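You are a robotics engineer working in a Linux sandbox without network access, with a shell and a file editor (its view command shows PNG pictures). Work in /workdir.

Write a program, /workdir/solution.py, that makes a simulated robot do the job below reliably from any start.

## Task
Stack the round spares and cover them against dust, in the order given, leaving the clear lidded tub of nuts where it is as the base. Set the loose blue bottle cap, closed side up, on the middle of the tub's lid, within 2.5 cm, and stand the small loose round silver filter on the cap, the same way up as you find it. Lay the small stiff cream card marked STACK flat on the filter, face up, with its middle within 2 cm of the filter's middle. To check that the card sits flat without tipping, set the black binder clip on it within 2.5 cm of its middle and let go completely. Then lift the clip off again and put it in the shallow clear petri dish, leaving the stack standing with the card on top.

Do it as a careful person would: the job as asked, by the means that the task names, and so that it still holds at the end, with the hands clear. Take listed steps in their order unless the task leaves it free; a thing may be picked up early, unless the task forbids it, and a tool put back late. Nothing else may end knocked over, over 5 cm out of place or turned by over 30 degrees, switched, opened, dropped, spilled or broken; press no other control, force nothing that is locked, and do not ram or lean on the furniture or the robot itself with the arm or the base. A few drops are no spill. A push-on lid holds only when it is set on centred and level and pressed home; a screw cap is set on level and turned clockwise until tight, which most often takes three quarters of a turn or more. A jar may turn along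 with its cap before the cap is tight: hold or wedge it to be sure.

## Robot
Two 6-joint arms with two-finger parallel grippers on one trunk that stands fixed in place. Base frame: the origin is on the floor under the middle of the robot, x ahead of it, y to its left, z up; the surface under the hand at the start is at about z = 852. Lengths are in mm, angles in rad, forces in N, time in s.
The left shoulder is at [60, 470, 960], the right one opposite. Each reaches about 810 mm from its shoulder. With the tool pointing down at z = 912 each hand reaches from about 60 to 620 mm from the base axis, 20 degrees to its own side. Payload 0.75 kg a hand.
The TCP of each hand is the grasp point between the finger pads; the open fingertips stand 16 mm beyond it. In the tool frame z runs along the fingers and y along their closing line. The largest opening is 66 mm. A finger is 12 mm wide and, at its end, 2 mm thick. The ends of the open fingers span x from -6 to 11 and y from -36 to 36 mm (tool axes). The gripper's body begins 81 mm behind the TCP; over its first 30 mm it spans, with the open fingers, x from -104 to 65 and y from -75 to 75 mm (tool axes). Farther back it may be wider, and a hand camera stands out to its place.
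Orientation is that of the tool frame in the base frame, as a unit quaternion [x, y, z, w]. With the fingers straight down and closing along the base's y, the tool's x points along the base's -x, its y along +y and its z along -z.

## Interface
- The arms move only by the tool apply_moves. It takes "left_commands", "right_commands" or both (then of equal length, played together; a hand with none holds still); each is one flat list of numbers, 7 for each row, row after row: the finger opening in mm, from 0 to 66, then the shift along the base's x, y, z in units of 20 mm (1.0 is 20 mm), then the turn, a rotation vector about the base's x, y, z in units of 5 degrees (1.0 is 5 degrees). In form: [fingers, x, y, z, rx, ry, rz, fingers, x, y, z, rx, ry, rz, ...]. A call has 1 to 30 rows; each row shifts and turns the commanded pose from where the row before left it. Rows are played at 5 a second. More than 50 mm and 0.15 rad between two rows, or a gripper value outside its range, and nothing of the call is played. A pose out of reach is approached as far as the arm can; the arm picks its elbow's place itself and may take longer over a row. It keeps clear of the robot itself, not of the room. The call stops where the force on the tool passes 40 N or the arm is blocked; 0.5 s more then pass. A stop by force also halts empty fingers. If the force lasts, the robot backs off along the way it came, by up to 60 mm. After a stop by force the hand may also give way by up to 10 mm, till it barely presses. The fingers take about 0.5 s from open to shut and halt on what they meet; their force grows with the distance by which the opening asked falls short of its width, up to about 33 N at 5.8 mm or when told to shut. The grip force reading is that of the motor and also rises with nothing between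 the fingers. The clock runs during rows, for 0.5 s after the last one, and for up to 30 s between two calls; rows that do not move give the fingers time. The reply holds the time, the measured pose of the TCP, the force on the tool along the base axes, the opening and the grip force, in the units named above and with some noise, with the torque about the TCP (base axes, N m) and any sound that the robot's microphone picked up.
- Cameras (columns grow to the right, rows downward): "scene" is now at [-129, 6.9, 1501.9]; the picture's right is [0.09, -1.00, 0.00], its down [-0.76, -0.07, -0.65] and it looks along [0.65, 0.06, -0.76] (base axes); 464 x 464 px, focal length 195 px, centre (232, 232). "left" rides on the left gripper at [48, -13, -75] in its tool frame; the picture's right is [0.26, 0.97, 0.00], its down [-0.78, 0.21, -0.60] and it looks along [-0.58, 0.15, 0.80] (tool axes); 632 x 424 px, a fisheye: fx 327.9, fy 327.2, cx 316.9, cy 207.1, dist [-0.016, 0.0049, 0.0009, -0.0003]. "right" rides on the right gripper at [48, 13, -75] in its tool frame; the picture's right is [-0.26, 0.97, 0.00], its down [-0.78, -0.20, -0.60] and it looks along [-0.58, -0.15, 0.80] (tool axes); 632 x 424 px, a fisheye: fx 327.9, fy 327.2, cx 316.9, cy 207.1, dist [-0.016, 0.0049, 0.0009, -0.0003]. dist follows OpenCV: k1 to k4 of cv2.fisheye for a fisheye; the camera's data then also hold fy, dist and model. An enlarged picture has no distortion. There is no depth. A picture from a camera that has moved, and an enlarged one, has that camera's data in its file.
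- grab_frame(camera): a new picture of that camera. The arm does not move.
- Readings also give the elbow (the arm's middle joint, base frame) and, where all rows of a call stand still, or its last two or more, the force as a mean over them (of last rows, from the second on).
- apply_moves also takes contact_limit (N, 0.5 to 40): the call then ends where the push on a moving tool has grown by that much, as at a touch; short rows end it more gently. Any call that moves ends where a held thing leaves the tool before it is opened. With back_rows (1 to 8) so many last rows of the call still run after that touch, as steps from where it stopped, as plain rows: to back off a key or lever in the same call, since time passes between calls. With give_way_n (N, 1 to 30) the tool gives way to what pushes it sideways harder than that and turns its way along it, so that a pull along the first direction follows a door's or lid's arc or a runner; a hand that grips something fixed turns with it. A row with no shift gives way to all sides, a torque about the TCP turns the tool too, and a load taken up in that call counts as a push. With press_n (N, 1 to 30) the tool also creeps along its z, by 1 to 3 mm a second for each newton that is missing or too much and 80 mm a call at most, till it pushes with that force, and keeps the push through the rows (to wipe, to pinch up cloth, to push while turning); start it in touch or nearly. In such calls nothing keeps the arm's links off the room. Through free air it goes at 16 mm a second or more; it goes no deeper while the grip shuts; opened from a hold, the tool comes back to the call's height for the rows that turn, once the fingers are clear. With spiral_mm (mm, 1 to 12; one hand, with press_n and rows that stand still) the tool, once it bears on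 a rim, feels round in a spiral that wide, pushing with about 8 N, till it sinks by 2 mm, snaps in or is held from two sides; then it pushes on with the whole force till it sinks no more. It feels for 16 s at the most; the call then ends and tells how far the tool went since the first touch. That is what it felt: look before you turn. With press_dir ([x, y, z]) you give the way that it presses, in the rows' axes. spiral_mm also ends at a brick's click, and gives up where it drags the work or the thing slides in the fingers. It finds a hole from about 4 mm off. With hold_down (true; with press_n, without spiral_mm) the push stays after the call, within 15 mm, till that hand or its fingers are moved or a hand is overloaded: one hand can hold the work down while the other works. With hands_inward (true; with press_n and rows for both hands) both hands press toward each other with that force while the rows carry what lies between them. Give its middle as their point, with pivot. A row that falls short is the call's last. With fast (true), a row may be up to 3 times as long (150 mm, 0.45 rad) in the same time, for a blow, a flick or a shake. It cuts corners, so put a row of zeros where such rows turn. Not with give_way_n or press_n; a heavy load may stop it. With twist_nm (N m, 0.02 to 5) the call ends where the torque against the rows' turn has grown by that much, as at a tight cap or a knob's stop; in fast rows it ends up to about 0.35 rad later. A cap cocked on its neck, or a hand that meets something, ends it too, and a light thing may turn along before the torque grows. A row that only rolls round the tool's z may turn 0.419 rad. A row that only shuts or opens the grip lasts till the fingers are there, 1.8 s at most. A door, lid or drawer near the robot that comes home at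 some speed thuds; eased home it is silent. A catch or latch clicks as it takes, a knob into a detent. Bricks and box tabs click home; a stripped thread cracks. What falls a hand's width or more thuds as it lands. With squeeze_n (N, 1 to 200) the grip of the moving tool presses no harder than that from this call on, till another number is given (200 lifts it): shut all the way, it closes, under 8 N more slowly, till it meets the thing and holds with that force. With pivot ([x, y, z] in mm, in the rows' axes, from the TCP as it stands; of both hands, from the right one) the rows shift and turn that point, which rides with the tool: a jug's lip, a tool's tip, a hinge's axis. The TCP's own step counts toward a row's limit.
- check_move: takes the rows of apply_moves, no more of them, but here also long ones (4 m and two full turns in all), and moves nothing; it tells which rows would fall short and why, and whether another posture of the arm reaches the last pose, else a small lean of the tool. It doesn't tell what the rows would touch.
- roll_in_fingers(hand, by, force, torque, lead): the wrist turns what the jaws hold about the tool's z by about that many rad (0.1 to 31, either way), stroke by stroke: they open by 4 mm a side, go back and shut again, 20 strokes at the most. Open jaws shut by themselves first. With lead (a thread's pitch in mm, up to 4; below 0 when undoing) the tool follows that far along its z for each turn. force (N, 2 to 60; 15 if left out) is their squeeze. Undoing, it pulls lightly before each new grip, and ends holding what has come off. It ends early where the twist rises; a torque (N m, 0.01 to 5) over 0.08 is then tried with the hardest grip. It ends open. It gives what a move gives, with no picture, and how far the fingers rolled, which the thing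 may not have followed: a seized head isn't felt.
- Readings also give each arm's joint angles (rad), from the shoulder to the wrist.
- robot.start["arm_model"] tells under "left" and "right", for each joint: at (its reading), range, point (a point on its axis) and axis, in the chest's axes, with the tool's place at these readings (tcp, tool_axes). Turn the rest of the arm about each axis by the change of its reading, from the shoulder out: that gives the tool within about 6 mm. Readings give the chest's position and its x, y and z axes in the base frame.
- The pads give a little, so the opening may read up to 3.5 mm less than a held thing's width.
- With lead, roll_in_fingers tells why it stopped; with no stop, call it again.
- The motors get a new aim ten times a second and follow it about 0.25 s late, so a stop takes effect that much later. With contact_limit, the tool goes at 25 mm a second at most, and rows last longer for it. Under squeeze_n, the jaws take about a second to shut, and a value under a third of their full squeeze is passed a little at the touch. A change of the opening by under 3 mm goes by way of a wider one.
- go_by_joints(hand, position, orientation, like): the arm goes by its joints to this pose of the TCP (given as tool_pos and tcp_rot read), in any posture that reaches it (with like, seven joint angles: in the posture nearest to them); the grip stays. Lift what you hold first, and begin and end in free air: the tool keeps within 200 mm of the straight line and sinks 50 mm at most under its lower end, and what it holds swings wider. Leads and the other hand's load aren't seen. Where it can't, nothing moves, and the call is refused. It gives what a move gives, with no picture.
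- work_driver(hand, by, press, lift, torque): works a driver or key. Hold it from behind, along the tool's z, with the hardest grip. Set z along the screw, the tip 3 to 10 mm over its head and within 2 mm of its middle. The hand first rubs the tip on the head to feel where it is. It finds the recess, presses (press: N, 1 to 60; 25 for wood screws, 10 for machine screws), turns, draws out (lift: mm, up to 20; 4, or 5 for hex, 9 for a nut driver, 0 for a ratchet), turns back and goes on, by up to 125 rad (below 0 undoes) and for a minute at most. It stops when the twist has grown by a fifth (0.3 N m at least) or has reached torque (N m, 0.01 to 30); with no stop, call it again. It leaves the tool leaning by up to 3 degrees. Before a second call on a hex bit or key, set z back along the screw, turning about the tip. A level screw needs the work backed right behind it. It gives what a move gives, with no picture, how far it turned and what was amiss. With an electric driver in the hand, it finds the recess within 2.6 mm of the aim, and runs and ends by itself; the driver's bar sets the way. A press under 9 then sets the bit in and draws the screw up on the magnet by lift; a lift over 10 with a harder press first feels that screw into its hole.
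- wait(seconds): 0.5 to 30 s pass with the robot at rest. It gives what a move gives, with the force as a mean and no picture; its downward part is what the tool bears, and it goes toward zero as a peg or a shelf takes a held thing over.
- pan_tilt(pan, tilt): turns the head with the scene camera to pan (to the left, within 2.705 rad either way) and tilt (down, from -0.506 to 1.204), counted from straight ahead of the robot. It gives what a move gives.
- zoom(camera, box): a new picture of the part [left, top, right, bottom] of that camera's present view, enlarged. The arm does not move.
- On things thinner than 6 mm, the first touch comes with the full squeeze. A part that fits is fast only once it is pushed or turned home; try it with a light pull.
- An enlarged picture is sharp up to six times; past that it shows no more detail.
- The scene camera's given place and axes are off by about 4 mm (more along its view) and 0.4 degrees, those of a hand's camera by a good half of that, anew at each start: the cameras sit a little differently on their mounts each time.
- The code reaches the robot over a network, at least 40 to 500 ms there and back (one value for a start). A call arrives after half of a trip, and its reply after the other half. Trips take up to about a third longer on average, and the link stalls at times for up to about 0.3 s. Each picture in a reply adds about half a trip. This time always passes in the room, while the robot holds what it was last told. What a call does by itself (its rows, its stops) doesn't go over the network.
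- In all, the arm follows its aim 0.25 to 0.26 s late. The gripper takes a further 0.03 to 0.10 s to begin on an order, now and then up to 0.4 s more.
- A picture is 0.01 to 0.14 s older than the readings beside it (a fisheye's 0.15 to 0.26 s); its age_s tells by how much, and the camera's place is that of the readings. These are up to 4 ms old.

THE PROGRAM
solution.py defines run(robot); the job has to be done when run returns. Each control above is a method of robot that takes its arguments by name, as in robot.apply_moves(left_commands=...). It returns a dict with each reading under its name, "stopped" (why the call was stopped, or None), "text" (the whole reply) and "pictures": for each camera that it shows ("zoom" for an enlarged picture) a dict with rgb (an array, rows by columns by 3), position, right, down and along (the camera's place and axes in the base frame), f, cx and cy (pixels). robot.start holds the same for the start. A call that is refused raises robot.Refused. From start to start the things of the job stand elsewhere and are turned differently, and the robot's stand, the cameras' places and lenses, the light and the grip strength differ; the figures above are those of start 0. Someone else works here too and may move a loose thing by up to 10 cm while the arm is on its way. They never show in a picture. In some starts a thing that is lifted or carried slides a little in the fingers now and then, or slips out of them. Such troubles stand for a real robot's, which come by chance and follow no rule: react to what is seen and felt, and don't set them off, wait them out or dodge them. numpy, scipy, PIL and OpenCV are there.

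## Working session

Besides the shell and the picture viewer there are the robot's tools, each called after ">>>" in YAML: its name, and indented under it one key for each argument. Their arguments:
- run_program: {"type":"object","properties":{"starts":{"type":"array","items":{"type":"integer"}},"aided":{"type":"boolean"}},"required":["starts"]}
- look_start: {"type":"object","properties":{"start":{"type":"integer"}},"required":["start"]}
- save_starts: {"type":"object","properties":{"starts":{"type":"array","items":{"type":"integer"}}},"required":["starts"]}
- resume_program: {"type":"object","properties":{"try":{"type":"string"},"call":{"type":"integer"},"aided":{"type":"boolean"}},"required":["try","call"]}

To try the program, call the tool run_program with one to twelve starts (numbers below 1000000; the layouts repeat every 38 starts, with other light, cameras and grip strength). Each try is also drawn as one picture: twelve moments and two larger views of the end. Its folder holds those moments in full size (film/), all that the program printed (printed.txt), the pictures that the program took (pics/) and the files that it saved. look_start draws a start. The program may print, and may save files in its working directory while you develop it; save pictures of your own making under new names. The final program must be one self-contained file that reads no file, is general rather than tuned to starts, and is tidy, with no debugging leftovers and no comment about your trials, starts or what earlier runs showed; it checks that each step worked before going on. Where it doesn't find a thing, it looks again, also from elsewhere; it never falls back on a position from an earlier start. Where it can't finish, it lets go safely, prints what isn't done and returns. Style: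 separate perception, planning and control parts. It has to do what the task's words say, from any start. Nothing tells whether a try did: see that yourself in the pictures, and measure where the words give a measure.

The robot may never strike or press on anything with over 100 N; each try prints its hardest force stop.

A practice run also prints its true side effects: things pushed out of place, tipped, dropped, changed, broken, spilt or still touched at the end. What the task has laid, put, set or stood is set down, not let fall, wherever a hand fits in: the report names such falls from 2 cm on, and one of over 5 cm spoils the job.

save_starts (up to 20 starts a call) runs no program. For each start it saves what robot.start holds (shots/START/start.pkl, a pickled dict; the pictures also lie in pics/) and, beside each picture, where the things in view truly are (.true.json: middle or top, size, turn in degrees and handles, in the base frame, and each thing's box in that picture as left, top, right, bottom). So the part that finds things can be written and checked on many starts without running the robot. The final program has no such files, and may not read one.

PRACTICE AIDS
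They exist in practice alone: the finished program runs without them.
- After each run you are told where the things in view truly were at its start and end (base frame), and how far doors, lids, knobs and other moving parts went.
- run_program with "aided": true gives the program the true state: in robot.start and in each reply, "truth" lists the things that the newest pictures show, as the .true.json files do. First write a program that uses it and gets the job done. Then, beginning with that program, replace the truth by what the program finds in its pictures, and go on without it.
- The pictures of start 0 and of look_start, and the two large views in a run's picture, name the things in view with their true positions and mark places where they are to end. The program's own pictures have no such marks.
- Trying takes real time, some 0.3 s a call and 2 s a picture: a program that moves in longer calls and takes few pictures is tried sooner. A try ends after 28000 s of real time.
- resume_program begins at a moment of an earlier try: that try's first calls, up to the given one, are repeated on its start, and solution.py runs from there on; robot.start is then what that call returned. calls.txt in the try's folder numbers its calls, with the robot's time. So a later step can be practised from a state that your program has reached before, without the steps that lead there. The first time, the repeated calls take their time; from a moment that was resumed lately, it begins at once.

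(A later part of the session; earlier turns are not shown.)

>>> run_program:
  starts: [65,69,71,77,78,79,80,81,82,83,84,85]
  aided: true

```text
start 65: the program ran to its end; ended at 486 s after 255 calls; force stops 2, the hardest at 40 N; side effects: none; picture: runs/030_start65/film.png
truly, at the start (base frame, mm): cap middle [600.0, 250.0, 865.0], turned -90.0 degrees; tub lid middle [661.0, 86.0, 973.0], turned -65.0 degrees; spare filter middle [487.0, 218.0, 863.0], turned -175.0 degrees; sample card middle [420.0, -205.0, 918.0], turned -90.0 degrees; binder clip middle [507.0, -60.0, 858.0], turned -82.0 degrees; weighing dish top [486.0, 39.0, 856.0], turned 141.0 degrees; pump button middle [274.0, 747.0, 1042.0], slid to -0.0 (shut 0.0, open 2.0); read key middle [293.0, 805.0, 1128.0], slid to -0.0 (shut 0.0, open 2.0); right lid latch middle [298.0, 685.0, 978.0], turned to 90.0 degrees (shut 0.0, open 90.0); span key middle [293.0, 842.0, 1128.0], slid to -0.0 (shut 0.0, open 2.0); printer flap middle [272.0, 795.0, 985.0], turned to -0.0 degrees (shut 0.0, open 80.0); print button middle [275.0, 843.0, 1042.0], slid to -0.0 (shut 0.0, open 2.0); zero key middle [294.0, 879.0, 1128.0], slid to -0.0 (shut 0.0, open 2.0); ignite key middle [295.0, 917.0, 1128.0], slid to -0.0 (shut 0.0, open 2.0); power button middle [275.0, 813.0, 914.0], slid to -0.0 (shut 0.0, open 2.0); box of nitrile gloves middle [420.0, -270.0, 885.0], turned -90.0 degrees
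truly, at the end (base frame, mm): cap middle [647.0, 94.0, 987.0], turned -82.0 degrees; tub lid middle [658.0, 88.0, 973.0], turned -65.0 degrees; spare filter middle [648.0, 92.0, 1011.0], turned 158.0 degrees; sample card middle [639.0, 94.0, 1023.0], turned -57.0 degrees; binder clip middle [486.0, 41.0, 862.0], turned -165.0 degrees; weighing dish top [486.0, 39.0, 856.0], turned 141.0 degrees; left toolbox latch middle [582.0, -389.0, 991.0], turned to -0.0 degrees (shut 0.0, open 100.0); box of nitrile gloves middle [420.0, -270.0, 885.0], turned -90.0 degrees; right lid latch middle [298.0, 685.0, 978.0], turned to 90.0 degrees (shut 0.0, open 90.0); mains adaptor middle [554.0, -436.0, 873.0], turned -90.0 degrees
truly, parts that move: pump button slides from 0 (shut) to 2 (open) mm: -0 at the start, -0 to -0 on the way, -0 at the end; read key slides from 0 (shut) to 2 (open) mm: -0 at the start, -0 to -0 on the way, -0 at the end; right lid latch turns from 0 (shut) to 90 (open) degrees: 90 at the start, 90 to 90 on the way, 90 at the end; span key slides from 0 (shut) to 2 (open) mm: -0 at the start, -0 to -0 on the way, -0 at the end; printer flap turns from 0 (shut) to 80 (open) degrees: -0 at the start, -0 to -0 on the way, -0 at the end; print button slides from 0 (shut) to 2 (open) mm: -0 at the start, -0 to -0 on the way, -0 at the end; zero key slides from 0 (shut) to 2 (open) mm: -0 at the start, -0 to -0 on the way, -0 at the end; ignite key slides from 0 (shut) to 2 (open) mm: -0 at the start, -0 to -0 on the way, -0 at the end
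Trouble: the left arm was stopped: stopped in row 3 (left hand): the force on the tool passed its limit at 40 N (the readings are from after the stop); the commanded pose is now the measured one
Trouble: the left arm was stopped: stopped in row 3 (left hand): the force on the tool passed its limit at 40 N (the readings are from after the stop); the commanded pose is now the measured one
The stack stands with the card on top, and the clip is in the dish.

start 69: the program ran to its end; ended at 484 s after 238 calls; force stops 0; side effects: none; picture: runs/030_start69/film.png
truly, at the start (base frame, mm): cap middle [600.0, 300.0, 865.0], turned -90.0 degrees; tub lid middle [581.0, 132.0, 973.0], turned 101.0 degrees; spare filter middle [520.0, 400.0, 863.0], turned -38.0 degrees; sample card middle [420.0, -155.0, 918.0], turned -90.0 degrees; weighing dish top [358.0, 168.0, 856.0], turned 63.0 degrees; pump button middle [274.0, 797.0, 1042.0], slid to -0.0 (shut 0.0, open 2.0); right lid latch middle [298.0, 735.0, 978.0], turned to 90.0 degrees (shut 0.0, open 90.0); printer flap middle [272.0, 845.0, 985.0], turned to 0.0 degrees (shut 0.0, open 80.0); power button middle [275.0, 863.0, 914.0], slid to -0.0 (shut 0.0, open 2.0); box of nitrile gloves middle [420.0, -220.0, 885.0], turned -90.0 degrees; analyser lid middle [330.0, 982.0, 1181.0], turned to 183.5 degrees (shut 0.0, open 184.0); petri dish middle [358.0, 168.0, 859.0], turned 63.0 degrees; clip jaw middle [535.0, -129.0, 864.0], turned to -0.0 degrees (shut 0.0, open 35.0); dust cap middle [271.0, 996.0, 916.0], turned -91.0 degrees; mains connector middle [554.0, -11.0, 860.0], turned 0.0 degrees; right fuse cap middle [273.0, 1034.0, 915.0], turned -91.0 degrees
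truly, at the end (base frame, mm): cap middle [577.0, 134.0, 987.0], turned -90.0 degrees; tub lid middle [576.0, 137.0, 973.0], turned 101.0 degrees; spare filter middle [577.0, 135.0, 1011.0], turned -31.0 degrees; sample card middle [573.0, 135.0, 1023.0], turned -64.0 degrees; binder clip middle [354.0, 170.0, 862.0], turned -171.0 degrees; weighing dish top [352.0, 167.0, 856.0], turned 64.0 degrees; left toolbox latch middle [582.0, -339.0, 991.0], turned to -0.0 degrees (shut 0.0, open 100.0); box of nitrile gloves middle [420.0, -220.0, 885.0], turned -90.0 degrees; clip jaw middle [354.0, 169.0, 868.0], turned to -0.0 degrees (shut 0.0, open 35.0); petri dish middle [352.0, 167.0, 859.0], turned 64.0 degrees; right toolbox latch middle [592.0, -579.0, 991.0], turned to -0.0 degrees (shut 0.0, open 100.0); right lid latch middle [298.0, 735.0, 978.0], turned to 90.0 degrees (shut 0.0, open 90.0); mains adaptor middle [554.0, -386.0, 873.0], turned -90.0 degrees
truly, parts that move: pump button slides from 0 (shut) to 2 (open) mm: -0 at the start, -0 to -0 on the way, -0 at the end; right lid latch turns from 0 (shut) to 90 (open) degrees: 90 at the start, 90 to 90 on the way, 90 at the end; printer flap turns from 0 (shut) to 80 (open) degrees: 0 at the start, 0 to 0 on the way, 0 at the end; power button slides from 0 (shut) to 2 (open) mm: -0 at the start, -0 to -0 on the way, -0 at the end; analyser lid turns from 0 (shut) to 184 (open) degrees: 183.5 at the start, 183.5 to 183.5 on the way, 183.5 at the end; clip jaw turns from 0 (shut) to 35 (open) degrees: -0 at the start, -0 to -0 on the way, -0 at the end; toolbox lid turns from 0 (shut) to 105 (open) degrees: -0 at the start, -0 to -0 on the way, -0 at the end; toolbox handle turns from 0 (shut) to 95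 (open) degrees: -0 at the start, -0 to -0 on the way, -0 at the end
The stack stands with the card on top, and the clip is in the dish.

start 71: the program ran to its end; ended at 430 s after 239 calls; force stops 0; side effects: none; picture: runs/030_start71/film.png
truly, at the start (base frame, mm): cap middle [650.0, 300.0, 865.0], turned -90.0 degrees; tub lid middle [661.0, 153.0, 973.0], turned -80.0 degrees; spare filter middle [388.0, 259.0, 863.0], turned 64.0 degrees; sample card middle [470.0, -155.0, 918.0], turned -90.0 degrees; binder clip middle [499.0, -21.0, 858.0], turned 129.0 degrees; weighing dish top [378.0, 83.0, 856.0], turned 3.0 degrees; right lid latch middle [348.0, 735.0, 978.0], turned to 90.0 degrees (shut 0.0, open 90.0); printer flap middle [322.0, 845.0, 985.0], turned to 0.0 degrees (shut 0.0, open 80.0); petri dish middle [378.0, 83.0, 859.0], turned 3.0 degrees; box of nitrile gloves middle [470.0, -220.0, 885.0], turned -90.0 degrees; clip jaw middle [498.0, -22.0, 864.0], turned to -0.0 degrees (shut 0.0, open 35.0); analyser lid middle [380.0, 982.0, 1181.0], turned to 183.5 degrees (shut 0.0, open 184.0); heater switch middle [347.0, 1032.0, 1134.0], turned to -11.0 degrees (shut -11.0, open 11.0); dust cap middle [320.0, 996.0, 916.0], turned -91.0 degrees; mains connector middle [604.0, -11.0, 860.0], turned 0.0 degrees; right fuse cap middle [323.0, 1034.0, 915.0], turned -91.0 degrees
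truly, at the end (base frame, mm): cap middle [658.0, 153.0, 987.0], turned -88.0 degrees; tub lid middle [659.0, 154.0, 973.0], turned -80.0 degrees; spare filter middle [660.0, 155.0, 1011.0], turned 101.0 degrees; sample card middle [655.0, 154.0, 1023.0], turned -61.0 degrees; binder clip middle [386.0, 86.0, 862.0], turned 75.0 degrees; weighing dish top [380.0, 90.0, 856.0], turned 2.0 degrees; box of nitrile gloves middle [470.0, -220.0, 885.0], turned -90.0 degrees; left toolbox latch middle [632.0, -339.0, 991.0], turned to -0.0 degrees (shut 0.0, open 100.0); right lid latch middle [348.0, 735.0, 978.0], turned to 90.0 degrees (shut 0.0, open 90.0)
truly, parts that move: right lid latch turns from 0 (shut) to 90 (open) degrees: 90 at the start, 90 to 90 on the way, 90 at the end; printer flap turns from 0 (shut) to 80 (open) degrees: 0 at the start, 0 to 0 on the way, 0 at the end; clip jaw turns from 0 (shut) to 35 (open) degrees: -0 at the start, -0 to -0 on the way, -0 at the end; analyser lid turns from 0 (shut) to 184 (open) degrees: 183.5 at the start, 183.5 to 183.5 on the way, 183.5 at the end; heater switch turns from -11 (shut) to 11 (open) degrees: -11 at the start, -11 to -11 on the way, -11 at the end; left toolbox latch turns from 0 (shut) to 100 (open) degrees: -0 at the start, -0 to -0 on the way, -0 at the end; toolbox lid turns from 0 (shut) to 105 (open) degrees: -0 at the start, -0 to -0 on the way, -0 at the end; toolbox handle turns from 0 (shut) to 95 (open) degrees: -0 at the start, -0 to -0 on the way, -0 at the end
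The stack stands with the card on top, and the clip is in the dish.

start 77: the program ran to its end; ended at 352 s after 198 calls; force stops 0; side effects: none; picture: runs/030_start77/film.png
truly, at the start (base frame, mm): cap middle [600.0, 200.0, 865.0], turned -90.0 degrees; tub lid middle [635.0, 54.0, 973.0], turned 50.0 degrees; spare filter middle [392.0, 239.0, 863.0], turned -124.0 degrees; sample card middle [420.0, -255.0, 918.0], turned -90.0 degrees; binder clip middle [498.0, -122.0, 858.0], turned -145.0 degrees; weighing dish top [402.0, 94.0, 856.0], turned 49.0 degrees; read key middle [293.0, 755.0, 1128.0], slid to -0.0 (shut 0.0, open 2.0); span key middle [294.0, 792.0, 1128.0], slid to -0.0 (shut 0.0, open 2.0); pump button middle [274.0, 697.0, 1042.0], slid to -0.0 (shut 0.0, open 2.0); print button middle [275.0, 792.0, 1042.0], slid to -0.0 (shut 0.0, open 2.0); analyser lid middle [330.0, 882.0, 1181.0], turned to 183.5 degrees (shut 0.0, open 184.0); printer flap middle [273.0, 745.0, 985.0], turned to 0.0 degrees (shut 0.0, open 80.0); right lid latch middle [298.0, 635.0, 978.0], turned to 90.0 degrees (shut 0.0, open 90.0); heater switch middle [297.0, 932.0, 1134.0], turned to -11.0 degrees (shut -11.0, open 11.0); box of nitrile gloves middle [420.0, -320.0, 885.0], turned -90.0 degrees; clip jaw middle [498.0, -123.0, 864.0], turned to -0.0 degrees (shut 0.0, open 35.0)
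truly, at the end (base frame, mm): cap middle [623.0, 61.0, 987.0], turned -82.0 degrees; tub lid middle [633.0, 55.0, 973.0], turned 50.0 degrees; spare filter middle [625.0, 62.0, 1011.0], turned -95.0 degrees; sample card middle [626.0, 63.0, 1023.0], turned -67.0 degrees; binder clip middle [403.0, 96.0, 862.0], turned -173.0 degrees; weighing dish top [402.0, 94.0, 856.0], turned 49.0 degrees; right lid latch middle [298.0, 635.0, 978.0], turned to 90.0 degrees (shut 0.0, open 90.0); box of nitrile gloves middle [420.0, -320.0, 885.0], turned -90.0 degrees; left toolbox latch middle [582.0, -439.0, 991.0], turned to -0.0 degrees (shut 0.0, open 100.0); printer flap middle [273.0, 745.0, 985.0], turned to 0.0 degrees (shut 0.0, open 80.0)
truly, parts that move: read key slides from 0 (shut) to 2 (open) mm: -0 at the start, -0 to -0 on the way, -0 at the end; span key slides from 0 (shut) to 2 (open) mm: -0 at the start, -0 to -0 on the way, -0 at the end; pump button slides from 0 (shut) to 2 (open) mm: -0 at the start, -0 to -0 on the way, -0 at the end; print button slides from 0 (shut) to 2 (open) mm: -0 at the start, -0 to -0 on the way, -0 at the end; analyser lid turns from 0 (shut) to 184 (open) degrees: 183.5 at the start, 183.5 to 183.5 on the way, 183.5 at the end; printer flap turns from 0 (shut) to 80 (open) degrees: 0 at the start, 0 to 0 on the way, 0 at the end; right lid latch turns from 0 (shut) to 90 (open) degrees: 90 at the start, 90 to 90 on the way, 90 at the end; heater switch turns from -11 (shut) to 11 (open) degrees: -11 at the start, -11 to -11 on the way, -11 at the end
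The stack stands with the card on top, and the clip is in the dish.

start 78: the program ran to its end; ended at 316 s after 143 calls; force stops 0; side effects: none; picture: runs/030_start78/film.png
truly, at the start (base frame, mm): cap middle [600.0, 250.0, 865.0], turned -90.0 degrees; tub lid middle [435.0, 42.0, 973.0], turned 167.0 degrees; spare filter middle [424.0, 308.0, 863.0], turned 78.0 degrees; sample card middle [420.0, -205.0, 918.0], turned -90.0 degrees; binder clip middle [481.0, -87.0, 858.0], turned 51.0 degrees; weighing dish top [454.0, 217.0, 856.0], turned 18.0 degrees; tub of tube nuts middle [435.0, 42.0, 911.0], turned 167.0 degrees; petri dish middle [454.0, 217.0, 859.0], turned 18.0 degrees; clip jaw middle [480.0, -86.0, 864.0], turned to -0.0 degrees (shut 0.0, open 35.0); box of nitrile gloves middle [420.0, -270.0, 885.0], turned -90.0 degrees; mains connector middle [554.0, -61.0, 860.0], turned 0.0 degrees; tool drawer middle [443.0, 220.0, 719.0], slid to 0.0 (shut 0.0, open 360.0); result slip middle [547.0, -290.0, 852.0], its own corners [[522.0, -210.0, 852.0], [522.0, -370.0, 852.0], [572.0, -370.0, 853.0], [572.0, -210.0, 852.0]], 100% lying open; pen middle [587.0, -300.0, 857.0], turned -90.0 degrees; calibration record middle [662.0, -97.0, 852.0], its own corners [[588.0, 8.0, 852.0], [588.0, -202.0, 852.0], [736.0, -202.0, 852.0], [736.0, 8.0, 853.0]], 100% lying open
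truly, at the end (base frame, mm): cap middle [437.0, 43.0, 987.0], turned -129.0 degrees; tub lid middle [434.0, 43.0, 973.0], turned 167.0 degrees; spare filter middle [436.0, 44.0, 1011.0], turned 72.0 degrees; sample card middle [437.0, 45.0, 1023.0], turned -67.0 degrees; binder clip middle [481.0, -87.0, 858.0], turned 51.0 degrees; weighing dish top [454.0, 217.0, 856.0], turned 18.0 degrees; box of nitrile gloves middle [420.0, -270.0, 885.0], turned -90.0 degrees; left toolbox latch middle [582.0, -389.0, 991.0], turned to -0.0 degrees (shut 0.0, open 100.0); right lid latch middle [298.0, 685.0, 978.0], turned to 90.0 degrees (shut 0.0, open 90.0); petri dish middle [454.0, 217.0, 859.0], turned 18.0 degrees
truly, parts that move: clip jaw turns from 0 (shut) to 35 (open) degrees: -0 at the start, -0 to -0 on the way, -0 at the end; tool drawer slides from 0 (shut) to 360 (open) mm: 0 at the start, 0 to 0 on the way, 0 at the end; right lid latch turns from 0 (shut) to 90 (open) degrees: 90 at the start, 90 to 90 on the way, 90 at the end; toolbox lid turns from 0 (shut) to 105 (open) degrees: -0 at the start, -0 to -0 on the way, -0 at the end; toolbox handle turns from 0 (shut) to 95 (open) degrees: -0 at the start, -0 to -0 on the way, -0 at the end; right toolbox latch turns from 0 (shut) to 100 (open) degrees: -0 at the start, -0 to -0 on the way, -0 at the end; left toolbox latch turns from 0 (shut) to 100 (open) degrees: -0 at the start, -0 to -0 on the way, -0 at the end
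Stopped: no hand can bring the clip to the card
Not done: set the clip on the card and let go
Not done: put the clip in the dish
Not done: leave the stack standing with the card on top

start 79: the program ran to its end; ended at 445 s after 210 calls; force stops 0; side effects: none; picture: runs/030_start79/film.png
truly, at the start (base frame, mm): cap middle [600.0, 200.0, 865.0], turned -90.0 degrees; tub lid middle [559.0, 75.0, 973.0], turned -123.0 degrees; spare filter middle [415.0, 253.0, 863.0], turned -10.0 degrees; sample card middle [420.0, -255.0, 918.0], turned -90.0 degrees; binder clip middle [424.0, -162.0, 858.0], turned 40.0 degrees; weighing dish top [404.0, 91.0, 856.0], turned 143.0 degrees; read key middle [293.0, 755.0, 1128.0], slid to -0.0 (shut 0.0, open 2.0); pump button middle [273.0, 697.0, 1042.0], slid to -0.0 (shut 0.0, open 2.0); span key middle [293.0, 792.0, 1128.0], slid to -0.0 (shut 0.0, open 2.0); zero key middle [294.0, 830.0, 1128.0], slid to -0.0 (shut 0.0, open 2.0); right lid latch middle [298.0, 635.0, 978.0], turned to 90.0 degrees (shut 0.0, open 90.0); print button middle [275.0, 793.0, 1042.0], slid to -0.0 (shut 0.0, open 2.0); printer flap middle [272.0, 745.0, 985.0], turned to -0.0 degrees (shut 0.0, open 80.0); ignite key middle [295.0, 867.0, 1128.0], slid to -0.0 (shut 0.0, open 2.0); analyser lid middle [330.0, 882.0, 1181.0], turned to 183.5 degrees (shut 0.0, open 184.0); clip jaw middle [423.0, -161.0, 864.0], turned to -0.0 degrees (shut 0.0, open 35.0)
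truly, at the end (base frame, mm): cap middle [557.0, 68.0, 987.0], turned -96.0 degrees; tub lid middle [556.0, 78.0, 973.0], turned -123.0 degrees; spare filter middle [556.0, 72.0, 1011.0], turned -55.0 degrees; sample card middle [553.0, 72.0, 1023.0], turned -77.0 degrees; binder clip middle [412.0, 94.0, 862.0], turned 74.0 degrees; weighing dish top [406.0, 98.0, 856.0], turned 144.0 degrees; right lid latch middle [298.0, 635.0, 978.0], turned to 90.0 degrees (shut 0.0, open 90.0); box of nitrile gloves middle [420.0, -320.0, 885.0], turned -90.0 degrees; left toolbox latch middle [582.0, -439.0, 991.0], turned to -0.0 degrees (shut 0.0, open 100.0); printer flap middle [272.0, 745.0, 985.0], turned to -0.0 degrees (shut 0.0, open 80.0)
truly, parts that move: read key slides from 0 (shut) to 2 (open) mm: -0 at the start, -0 to -0 on the way, -0 at the end; pump button slides from 0 (shut) to 2 (open) mm: -0 at the start, -0 to -0 on the way, -0 at the end; span key slides from 0 (shut) to 2 (open) mm: -0 at the start, -0 to -0 on the way, -0 at the end; zero key slides from 0 (shut) to 2 (open) mm: -0 at the start, -0 to -0 on the way, -0 at the end; right lid latch turns from 0 (shut) to 90 (open) degrees: 90 at the start, 90 to 90 on the way, 90 at the end; print button slides from 0 (shut) to 2 (open) mm: -0 at the start, -0 to -0 on the way, -0 at the end; printer flap turns from 0 (shut) to 80 (open) degrees: -0 at the start, -0 to -0 on the way, -0 at the end; ignite key slides from 0 (shut) to 2 (open) mm: -0 at the start, -0 to -0 on the way, -0 at the end
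The stack stands with the card on top, and the clip is in the dish.

start 80: the program ran to its end; ended at 385 s after 211 calls; force stops 0; side effects: none; picture: runs/030_start80/film.png
truly, at the start (base frame, mm): cap middle [650.0, 300.0, 865.0], turned -90.0 degrees; tub lid middle [647.0, 178.0, 973.0], turned 60.0 degrees; spare filter middle [470.0, 424.0, 863.0], turned 51.0 degrees; sample card middle [470.0, -155.0, 918.0], turned -90.0 degrees; binder clip middle [544.0, -8.0, 858.0], turned -136.0 degrees; weighing dish top [400.0, 214.0, 856.0], turned 54.0 degrees; pump button middle [323.0, 797.0, 1042.0], slid to -0.0 (shut 0.0, open 2.0); right lid latch middle [348.0, 735.0, 978.0], turned to 90.0 degrees (shut 0.0, open 90.0); printer flap middle [322.0, 845.0, 985.0], turned to 0.0 degrees (shut 0.0, open 80.0); print button middle [325.0, 892.0, 1042.0], slid to -0.0 (shut 0.0, open 2.0); box of nitrile gloves middle [470.0, -220.0, 885.0], turned -90.0 degrees; analyser lid middle [380.0, 982.0, 1181.0], turned to 183.5 degrees (shut 0.0, open 184.0); clip jaw middle [545.0, -9.0, 864.0], turned to -0.0 degrees (shut 0.0, open 35.0); petri dish middle [400.0, 214.0, 859.0], turned 54.0 degrees; mains connector middle [604.0, -11.0, 860.0], turned 0.0 degrees; right fuse cap middle [323.0, 1034.0, 915.0], turned -91.0 degrees
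truly, at the end (base frame, mm): cap middle [648.0, 177.0, 987.0], turned -90.0 degrees; tub lid middle [647.0, 178.0, 973.0], turned 60.0 degrees; spare filter middle [646.0, 177.0, 1011.0], turned 51.0 degrees; sample card middle [645.0, 177.0, 1023.0], turned -61.0 degrees; binder clip middle [401.0, 214.0, 862.0], turned -156.0 degrees; weighing dish top [400.0, 214.0, 856.0], turned 53.0 degrees; clip jaw middle [401.0, 213.0, 868.0], turned to -0.0 degrees (shut 0.0, open 35.0); petri dish middle [400.0, 214.0, 859.0], turned 53.0 degrees; box of nitrile gloves middle [470.0, -220.0, 885.0], turned -90.0 degrees; left toolbox latch middle [632.0, -339.0, 991.0], turned to -0.0 degrees (shut 0.0, open 100.0); right lid latch middle [348.0, 735.0, 978.0], turned to 90.0 degrees (shut 0.0, open 90.0)
truly, parts that move: pump button slides from 0 (shut) to 2 (open) mm: -0 at the start, -0 to -0 on the way, -0 at the end; right lid latch turns from 0 (shut) to 90 (open) degrees: 90 at the start, 90 to 90 on the way, 90 at the end; printer flap turns from 0 (shut) to 80 (open) degrees: 0 at the start, 0 to 0 on the way, 0 at the end; print button slides from 0 (shut) to 2 (open) mm: -0 at the start, -0 to -0 on the way, -0 at the end; analyser lid turns from 0 (shut) to 184 (open) degrees: 183.5 at the start, 183.5 to 183.5 on the way, 183.5 at the end; clip jaw turns from 0 (shut) to 35 (open) degrees: -0 at the start, -0 to -0 on the way, -0 at the end; left toolbox latch turns from 0 (shut) to 100 (open) degrees: -0 at the start, -0 to -0 on the way, -0 at the end; toolbox lid turns from 0 (shut) to 105 (open) degrees: -0 at the start, -0 to -0 on the way, -0 at the end
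The stack stands with the card on top, and the clip is in the dish.

start 81: the program ran to its end; ended at 442 s after 207 calls; force stops 0; side effects: none; picture: runs/030_start81/film.png
truly, at the start (base frame, mm): cap middle [550.0, 250.0, 865.0], turned -90.0 degrees; tub lid middle [540.0, 127.0, 973.0], turned 172.0 degrees; spare filter middle [478.0, 366.0, 863.0], turned 3.0 degrees; sample card middle [370.0, -205.0, 918.0], turned -90.0 degrees; binder clip middle [381.0, -114.0, 858.0], turned -11.0 degrees; weighing dish top [354.0, 71.0, 856.0], turned -173.0 degrees; clip jaw middle [381.0, -113.0, 864.0], turned to -0.0 degrees (shut 0.0, open 35.0); petri dish middle [354.0, 71.0, 859.0], turned -173.0 degrees; box of nitrile gloves middle [370.0, -270.0, 885.0], turned -90.0 degrees; tub of tube nuts middle [540.0, 127.0, 911.0], turned 172.0 degrees; tube nut middle [521.0, 130.0, 862.0], turned 172.0 degrees; tube nut middle [537.0, 146.0, 862.0], turned -96.0 degrees; tube nut middle [532.0, 110.0, 862.0], turned -165.0 degrees; mains connector middle [504.0, -61.0, 860.0], turned 0.0 degrees; tube nut middle [554.0, 114.0, 862.0], turned -142.0 degrees; result slip middle [497.0, -290.0, 852.0], its own corners [[472.0, -210.0, 852.0], [472.0, -370.0, 852.0], [522.0, -370.0, 853.0], [522.0, -210.0, 852.0]], 100% lying open
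truly, at the end (base frame, mm): cap middle [539.0, 128.0, 987.0], turned -90.0 degrees; tub lid middle [537.0, 131.0, 973.0], turned 172.0 degrees; spare filter middle [536.0, 131.0, 1011.0], turned 4.0 degrees; sample card middle [536.0, 132.0, 1023.0], turned -69.0 degrees; binder clip middle [355.0, 65.0, 862.0], turned 0.0 degrees; weighing dish top [353.0, 71.0, 856.0], turned -173.0 degrees; left toolbox latch middle [532.0, -389.0, 991.0], turned to -0.0 degrees (shut 0.0, open 100.0); box of nitrile gloves middle [370.0, -270.0, 885.0], turned -90.0 degrees; right lid latch middle [248.0, 685.0, 978.0], turned to 90.0 degrees (shut 0.0, open 90.0); mains adaptor middle [504.0, -436.0, 873.0], turned -90.0 degrees; toolbox lid middle [629.0, -510.0, 1020.0], turned to -0.0 degrees (shut 0.0, open 105.0); right toolbox latch middle [542.0, -629.0, 991.0], turned to -0.0 degrees (shut 0.0, open 100.0); toolbox handle middle [648.0, -509.0, 1033.0], turned to -0.0 degrees (shut 0.0, open 95.0); result slip middle [497.0, -290.0, 852.0], its own corners [[472.0, -210.0, 852.0], [472.0, -370.0, 852.0], [522.0, -370.0, 853.0], [522.0, -210.0, 852.0]], 100% lying open
truly, parts that move: clip jaw turns from 0 (shut) to 35 (open) degrees: -0 at the start, -0 to -0 on the way, -0 at the end; left toolbox latch turns from 0 (shut) to 100 (open) degrees: -0 at the start, -0 to -0 on the way, -0 at the end; right lid latch turns from 0 (shut) to 90 (open) degrees: 90 at the start, 90 to 90 on the way, 90 at the end; toolbox lid turns from 0 (shut) to 105 (open) degrees: -0 at the start, -0 to -0 on the way, -0 at the end; toolbox handle turns from 0 (shut) to 95 (open) degrees: -0 at the start, -0 to -0 on the way, -0 at the end; right toolbox latch turns from 0 (shut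) to 100 (open) degrees: -0 at the start, -0 to -0 on the way, -0 at the end; tool drawer slides from 0 (shut) to 360 (open) mm: 0 at the start, 0 to 0 on the way, 0 at the end
The stack stands with the card on top, and the clip is in the dish.

start 82: the program ran to its end; ended at 529 s after 251 calls; force stops 0; side effects: none; picture: runs/030_start82/film.png
truly, at the start (base frame, mm): cap middle [650.0, 200.0, 865.0], turned -90.0 degrees; tub lid middle [657.0, 83.0, 973.0], turned 62.0 degrees; spare filter middle [392.0, 195.0, 863.0], turned 98.0 degrees; sample card middle [470.0, -255.0, 918.0], turned -90.0 degrees; binder clip middle [545.0, -152.0, 858.0], turned 172.0 degrees; weighing dish top [495.0, 4.0, 856.0], turned -48.0 degrees; read key middle [341.0, 756.0, 1128.0], slid to -0.0 (shut 0.0, open 2.0); pump button middle [322.0, 699.0, 1042.0], slid to -0.0 (shut 0.0, open 2.0); print button middle [324.0, 794.0, 1042.0], slid to -0.0 (shut 0.0, open 2.0); right lid latch middle [346.0, 636.0, 978.0], turned to 90.0 degrees (shut 0.0, open 90.0); printer flap middle [321.0, 747.0, 985.0], turned to 0.0 degrees (shut 0.0, open 80.0); analyser lid middle [379.0, 883.0, 1181.0], turned to 183.5 degrees (shut 0.0, open 184.0); box of nitrile gloves middle [470.0, -320.0, 885.0], turned -90.0 degrees; power button middle [324.0, 765.0, 914.0], slid to -0.0 (shut 0.0, open 2.0); clip jaw middle [545.0, -152.0, 864.0], turned to -0.0 degrees (shut 0.0, open 35.0); petri dish middle [495.0, 4.0, 859.0], turned -48.0 degrees
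truly, at the end (base frame, mm): cap middle [643.0, 90.0, 987.0], turned -84.0 degrees; tub lid middle [655.0, 84.0, 973.0], turned 62.0 degrees; spare filter middle [644.0, 91.0, 1011.0], turned 83.0 degrees; sample card middle [644.0, 93.0, 1023.0], turned -67.0 degrees; binder clip middle [501.0, 2.0, 862.0], turned 75.0 degrees; weighing dish top [495.0, 4.0, 856.0], turned -48.0 degrees; right lid latch middle [346.0, 636.0, 978.0], turned to 90.0 degrees (shut 0.0, open 90.0); box of nitrile gloves middle [470.0, -320.0, 885.0], turned -90.0 degrees; left toolbox latch middle [632.0, -439.0, 991.0], turned to -0.0 degrees (shut 0.0, open 100.0); printer flap middle [321.0, 747.0, 985.0], turned to 0.0 degrees (shut 0.0, open 80.0)
truly, parts that move: read key slides from 0 (shut) to 2 (open) mm: -0 at the start, -0 to -0 on the way, -0 at the end; pump button slides from 0 (shut) to 2 (open) mm: -0 at the start, -0 to -0 on the way, -0 at the end; print button slides from 0 (shut) to 2 (open) mm: -0 at the start, -0 to -0 on the way, -0 at the end; right lid latch turns from 0 (shut) to 90 (open) degrees: 90 at the start, 90 to 90 on the way, 90 at the end; printer flap turns from 0 (shut) to 80 (open) degrees: 0 at the start, 0 to 0 on the way, 0 at the end; analyser lid turns from 0 (shut) to 184 (open) degrees: 183.5 at the start, 183.5 to 183.5 on the way, 183.5 at the end; power button slides from 0 (shut) to 2 (open) mm: -0 at the start, -0 to -0 on the way, -0 at the end; clip jaw turns from 0 (shut) to 35 (open) degrees: -0 at the start, -0 to -0 on the way, -0 at the end
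The stack stands with the card on top, and the clip is in the dish.

start 83: the program ran to its end; ended at 443 s after 262 calls; force stops 0; side effects: none; picture: runs/030_start83/film.png
truly, at the start (base frame, mm): cap middle [650.0, 200.0, 865.0], turned -90.0 degrees; tub lid middle [620.0, 85.0, 973.0], turned -155.0 degrees; spare filter middle [504.0, 265.0, 863.0], turned 32.0 degrees; sample card middle [470.0, -255.0, 918.0], turned -90.0 degrees; weighing dish top [402.0, 49.0, 856.0], turned -121.0 degrees; pump button middle [322.0, 698.0, 1042.0], slid to -0.0 (shut 0.0, open 2.0); span key middle [343.0, 793.0, 1128.0], slid to -0.0 (shut 0.0, open 2.0); print button middle [325.0, 794.0, 1042.0], slid to -0.0 (shut 0.0, open 2.0); right lid latch middle [346.0, 636.0, 978.0], turned to 90.0 degrees (shut 0.0, open 90.0); printer flap middle [321.0, 747.0, 985.0], turned to 0.0 degrees (shut 0.0, open 80.0); analyser lid middle [380.0, 883.0, 1181.0], turned to 183.5 degrees (shut 0.0, open 184.0); petri dish middle [402.0, 49.0, 859.0], turned -121.0 degrees; power button middle [324.0, 764.0, 914.0], slid to -0.0 (shut 0.0, open 2.0); box of nitrile gloves middle [470.0, -320.0, 885.0], turned -90.0 degrees; dust cap middle [320.0, 897.0, 916.0], turned -91.0 degrees; clip jaw middle [581.0, -222.0, 864.0], turned to -0.0 degrees (shut 0.0, open 35.0)
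truly, at the end (base frame, mm): cap middle [617.0, 85.0, 987.0], turned -82.0 degrees; tub lid middle [619.0, 86.0, 973.0], turned -154.0 degrees; spare filter middle [618.0, 85.0, 1011.0], turned 55.0 degrees; sample card middle [615.0, 83.0, 1023.0], turned -69.0 degrees; binder clip middle [404.0, 51.0, 862.0], turned -171.0 degrees; weighing dish top [402.0, 49.0, 856.0], turned -121.0 degrees; right lid latch middle [346.0, 636.0, 978.0], turned to 90.0 degrees (shut 0.0, open 90.0); box of nitrile gloves middle [470.0, -320.0, 885.0], turned -90.0 degrees; left toolbox latch middle [632.0, -439.0, 991.0], turned to -0.0 degrees (shut 0.0, open 100.0); printer flap middle [321.0, 747.0, 985.0], turned to 0.0 degrees (shut 0.0, open 80.0)
truly, parts that move: pump button slides from 0 (shut) to 2 (open) mm: -0 at the start, -0 to -0 on the way, -0 at the end; span key slides from 0 (shut) to 2 (open) mm: -0 at the start, -0 to -0 on the way, -0 at the end; print button slides from 0 (shut) to 2 (open) mm: -0 at the start, -0 to -0 on the way, -0 at the end; right lid latch turns from 0 (shut) to 90 (open) degrees: 90 at the start, 90 to 90 on the way, 90 at the end; printer flap turns from 0 (shut) to 80 (open) degrees: 0 at the start, 0 to 0 on the way, 0 at the end; analyser lid turns from 0 (shut) to 184 (open) degrees: 183.5 at the start, 183.5 to 183.5 on the way, 183.5 at the end; power button slides from 0 (shut) to 2 (open) mm: -0 at the start, -0 to -0 on the way, -0 at the end; clip jaw turns from 0 (shut) to 35 (open) degrees: -0 at the start, -0 to -0 on the way, -0 at the end
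The stack stands with the card on top, and the clip is in the dish.

start 84: the simulator could not run this start; take another

start 85: the program ran to its end; ended at 440 s after 245 calls; force stops 0; side effects: none; picture: runs/030_start85/film.png
truly, at the start (base frame, mm): cap middle [650.0, 250.0, 865.0], turned -90.0 degrees; tub lid middle [577.0, 87.0, 973.0], turned 88.0 degrees; spare filter middle [576.0, 215.0, 863.0], turned -92.0 degrees; sample card middle [470.0, -205.0, 918.0], turned -90.0 degrees; binder clip middle [458.0, -117.0, 858.0], turned 174.0 degrees; weighing dish top [408.0, 24.0, 856.0], turned 45.0 degrees; right lid latch middle [348.0, 685.0, 978.0], turned to 90.0 degrees (shut 0.0, open 90.0); clip jaw middle [458.0, -117.0, 864.0], turned to -0.0 degrees (shut 0.0, open 35.0); petri dish middle [408.0, 24.0, 859.0], turned 45.0 degrees; analyser lid middle [380.0, 932.0, 1181.0], turned to 183.5 degrees (shut 0.0, open 184.0); box of nitrile gloves middle [470.0, -270.0, 885.0], turned -90.0 degrees; dust cap middle [321.0, 946.0, 916.0], turned -91.0 degrees; right fuse cap middle [323.0, 984.0, 915.0], turned -91.0 degrees; tub of tube nuts middle [577.0, 87.0, 911.0], turned 88.0 degrees; mains connector middle [604.0, -61.0, 860.0], turned 0.0 degrees; left fuse cap middle [324.0, 1013.0, 915.0], turned -91.0 degrees
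truly, at the end (base frame, mm): cap middle [575.0, 88.0, 987.0], turned -92.0 degrees; tub lid middle [574.0, 90.0, 973.0], turned 88.0 degrees; spare filter middle [578.0, 91.0, 1011.0], turned -86.0 degrees; sample card middle [573.0, 89.0, 1023.0], turned -67.0 degrees; binder clip middle [409.0, 25.0, 862.0], turned -173.0 degrees; weighing dish top [408.0, 24.0, 856.0], turned 45.0 degrees; right lid latch middle [348.0, 685.0, 978.0], turned to 90.0 degrees (shut 0.0, open 90.0); box of nitrile gloves middle [470.0, -270.0, 885.0], turned -90.0 degrees; left toolbox latch middle [632.0, -389.0, 991.0], turned to -0.0 degrees (shut 0.0, open 100.0)
truly, parts that move: right lid latch turns from 0 (shut) to 90 (open) degrees: 90 at the start, 90 to 90 on the way, 90 at the end; clip jaw turns from 0 (shut) to 35 (open) degrees: -0 at the start, -0 to -0 on the way, -0 at the end; analyser lid turns from 0 (shut) to 184 (open) degrees: 183.5 at the start, 183.5 to 183.5 on the way, 183.5 at the end; left toolbox latch turns from 0 (shut) to 100 (open) degrees: -0 at the start, -0 to -0 on the way, -0 at the end; toolbox lid turns from 0 (shut) to 105 (open) degrees: -0 at the start, -0 to -0 on the way, -0 at the end; toolbox handle turns from 0 (shut) to 95 (open) degrees: -0 at the start, -0 to -0 on the way, -0 at the end; right toolbox latch turns from 0 (shut) to 100 (open) degrees: -0 at the start, -0 to -0 on the way, -0 at the end; tool drawer slides from 0 (shut) to 360 (open) mm: 0 at the start, 0 to 0 on the way, 0 at the end
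The stack stands with the card on top, and the clip is in the dish.
```

```bash
cd /workdir; wc -l src/* solution.py; ls runs | tail -15; cat runs/030_start78/log.txt | cut -c1-220 | tail -60
```

```text
    39 src/00_header.py
   254 src/10_geometry.py
   200 src/20_calibration.py
   394 src/30_shapes.py
    99 src/40_eyes.py
   401 src/50_planning.py
   280 src/60_control.py
   173 src/70_scout.py
   118 src/80_handler.py
   196 src/90_job.py
  2220 solution.py
  4374 total
028_start71
028_start75
028_start76
029_start75
030_start65
030_start69
030_start71
030_start77
030_start78
030_start79
030_start80
030_start81
030_start82
030_start83
030_start85
[91 t191 v24] close filter 0.73 [0.12 0.12 0.05] 0.00
[92 t198 v24] eased [ 0.91 -1.23  0.34]
[93 t199 v24] width 35.60
[96 t206 v25] TRUE lifted ('filter', ([425.0, 307.0, 907.0], 78.0, 4, [894.0, 919.0])) ('cap', ([437.0, 43.0, 987.0], -129.0, 0, [974.0, 1000.0]))
[97 t206 v26] held filter 0.67 [0.77 0.11 0.54] [ 0.12  0.5  -0.02] 35.60
[97 t206 v26] place filter 0.79
[99 t213 v27] close cap 0.57 [-0.23  0.09  0.12] 0.00
[100 t213 v28] held filter 0.57 [ 0.04 -0.77 -0.49] [-0.02 -0.28 -0.  ] 35.60
[103 t221 v28] settle 1.30
[104 t221 v29] close cap 0.51 [-0.12  0.12  0.38] 0.00
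[105 t221 v30] held filter 0.64 [-0.2   0.31  0.04] [-0.02  0.13  0.01] 35.60
[106 t226 v30] eased [-0.13 -0.69  1.03]
[107 t226 v31] TRUE down ('filter', ([436.0, 44.0, 1012.0], 72.0, 2, [1000.0, 1024.0])) ('cap', ([437.0, 43.0, 987.0], -129.0, 0, [974.0, 1001.0]))
[111 t239 v32] scene filter 0.79 [-0.34  1.54  0.  ] 0.00
[111 t239 v32] DONE filter cap
[111 t239 v32] TRUE done ('filter', ([436.0, 44.0, 1011.0], 72.0, 0, [1000.0, 1022.0])) ('cap', ([437.0, 43.0, 987.0], -129.0, 0, [974.0, 1000.0]))
[112 t239 v33] scene card 0.74 [-0.31 -0.25  0.  ] 0.07
[113 t239 v34] scene filter 0.77 [0.01 0.06 0.  ] 0.00
[114 t239 v35] scene glove box 0.36 [0.07 0.01 0.  ] 0.02
[114 t239 v35] plan card 3.73
[115 t239 v36] scene clip 0.70 [-0.18 -0.51  0.  ] -2.08
[115 t239 v36] clip later 10.32
[115 t239 v36] relay right 8.86 [ 344.81 -108.88  851.89]
[119 t268 v37] scene card 0.59 [ 0.4  -0.12  0.  ] 0.00
[121 t272 v37] settle 1.17
[122 t275 v37] eased [-0.4  -1.2  -6.27]
[123 t278 v37] width 0.00
[126 t284 v38] TRUE lifted ('card', ([409.0, -202.0, 966.0], -90.0, 15, [948.0, 983.0])) ('filter', ([436.0, 44.0, 1011.0], 72.0, 0, [1000.0, 1022.0]))
[127 t284 v39] held card 0.74 [-1.6  -3.67 -1.68] [ 0.92 -1.06  0.18] 0.00
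[127 t284 v39] place card 0.93
[129 t290 v40] close cap 0.60 [-2.02 -0.02  0.29] 0.00
[130 t290 v41] held card 0.82 [-0.11 -0.78 -0.07] [-0.06  0.4   0.2 ] 0.00
[132 t296 v41] settle 1.02
[133 t296 v42] close cap 0.58 [ 0.06 -0.16 -0.01] 0.00
[134 t296 v43] held card 0.73 [0.43 0.36 0.  ] [0.   0.08 0.03] 0.00
[135 t300 v43] eased [ 0.26  1.29 -0.37]
[136 t300 v44] TRUE down ('card', ([437.0, 45.0, 1022.0], -67.0, 0, [1022.0, 1023.0])) ('filter', ([436.0, 44.0, 1011.0], 72.0, 0, [1000.0, 1022.0]))
[140 t313 v45] scene card 0.80 [0.77 0.62 0.  ] 0.36
[140 t313 v45] DONE card filter
[140 t313 v45] TRUE done ('card', ([437.0, 45.0, 1023.0], -67.0, 0, [1022.0, 1023.0])) ('filter', ([436.0, 44.0, 1011.0], 72.0, 0, [1000.0, 1022.0]))
[141 t313 v46] scene card 0.77 [-0.03 -0.03  0.  ] 0.02
[142 t313 v47] scene clip 0.67 [0.29 0.38 0.  ] 2.58
[143 t313 v48] scene card 0.81 [0.02 0.03 0.  ] 0.04
[143 t313 v48] plan clip inf
[143 t313 v48] relay left inf None
[143 t313 v48] TROUBLE Traceback (most recent call last):
  File "solution.py", line 2163, in run
    job.work()
    ~~~~~~~~^^
  File "solution.py", line 2021, in work
    self._round(STEPS[self.done])
    ~~~~~~~~~~~^^^^^^^^^^^^^^^^^^
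  File "solution.py", line 2063, in _round
    self._bring(step)
    ~~~~~~~~~~~^^^^^^
  File "solution.py", line 2094, in _bring
    raise Trouble(f"no hand can bring the {shape.name} to the {step.support.name}")
<run_path>.Trouble: no hand can bring the clip to the card

[143 t313 v48] cpu 63.42
```

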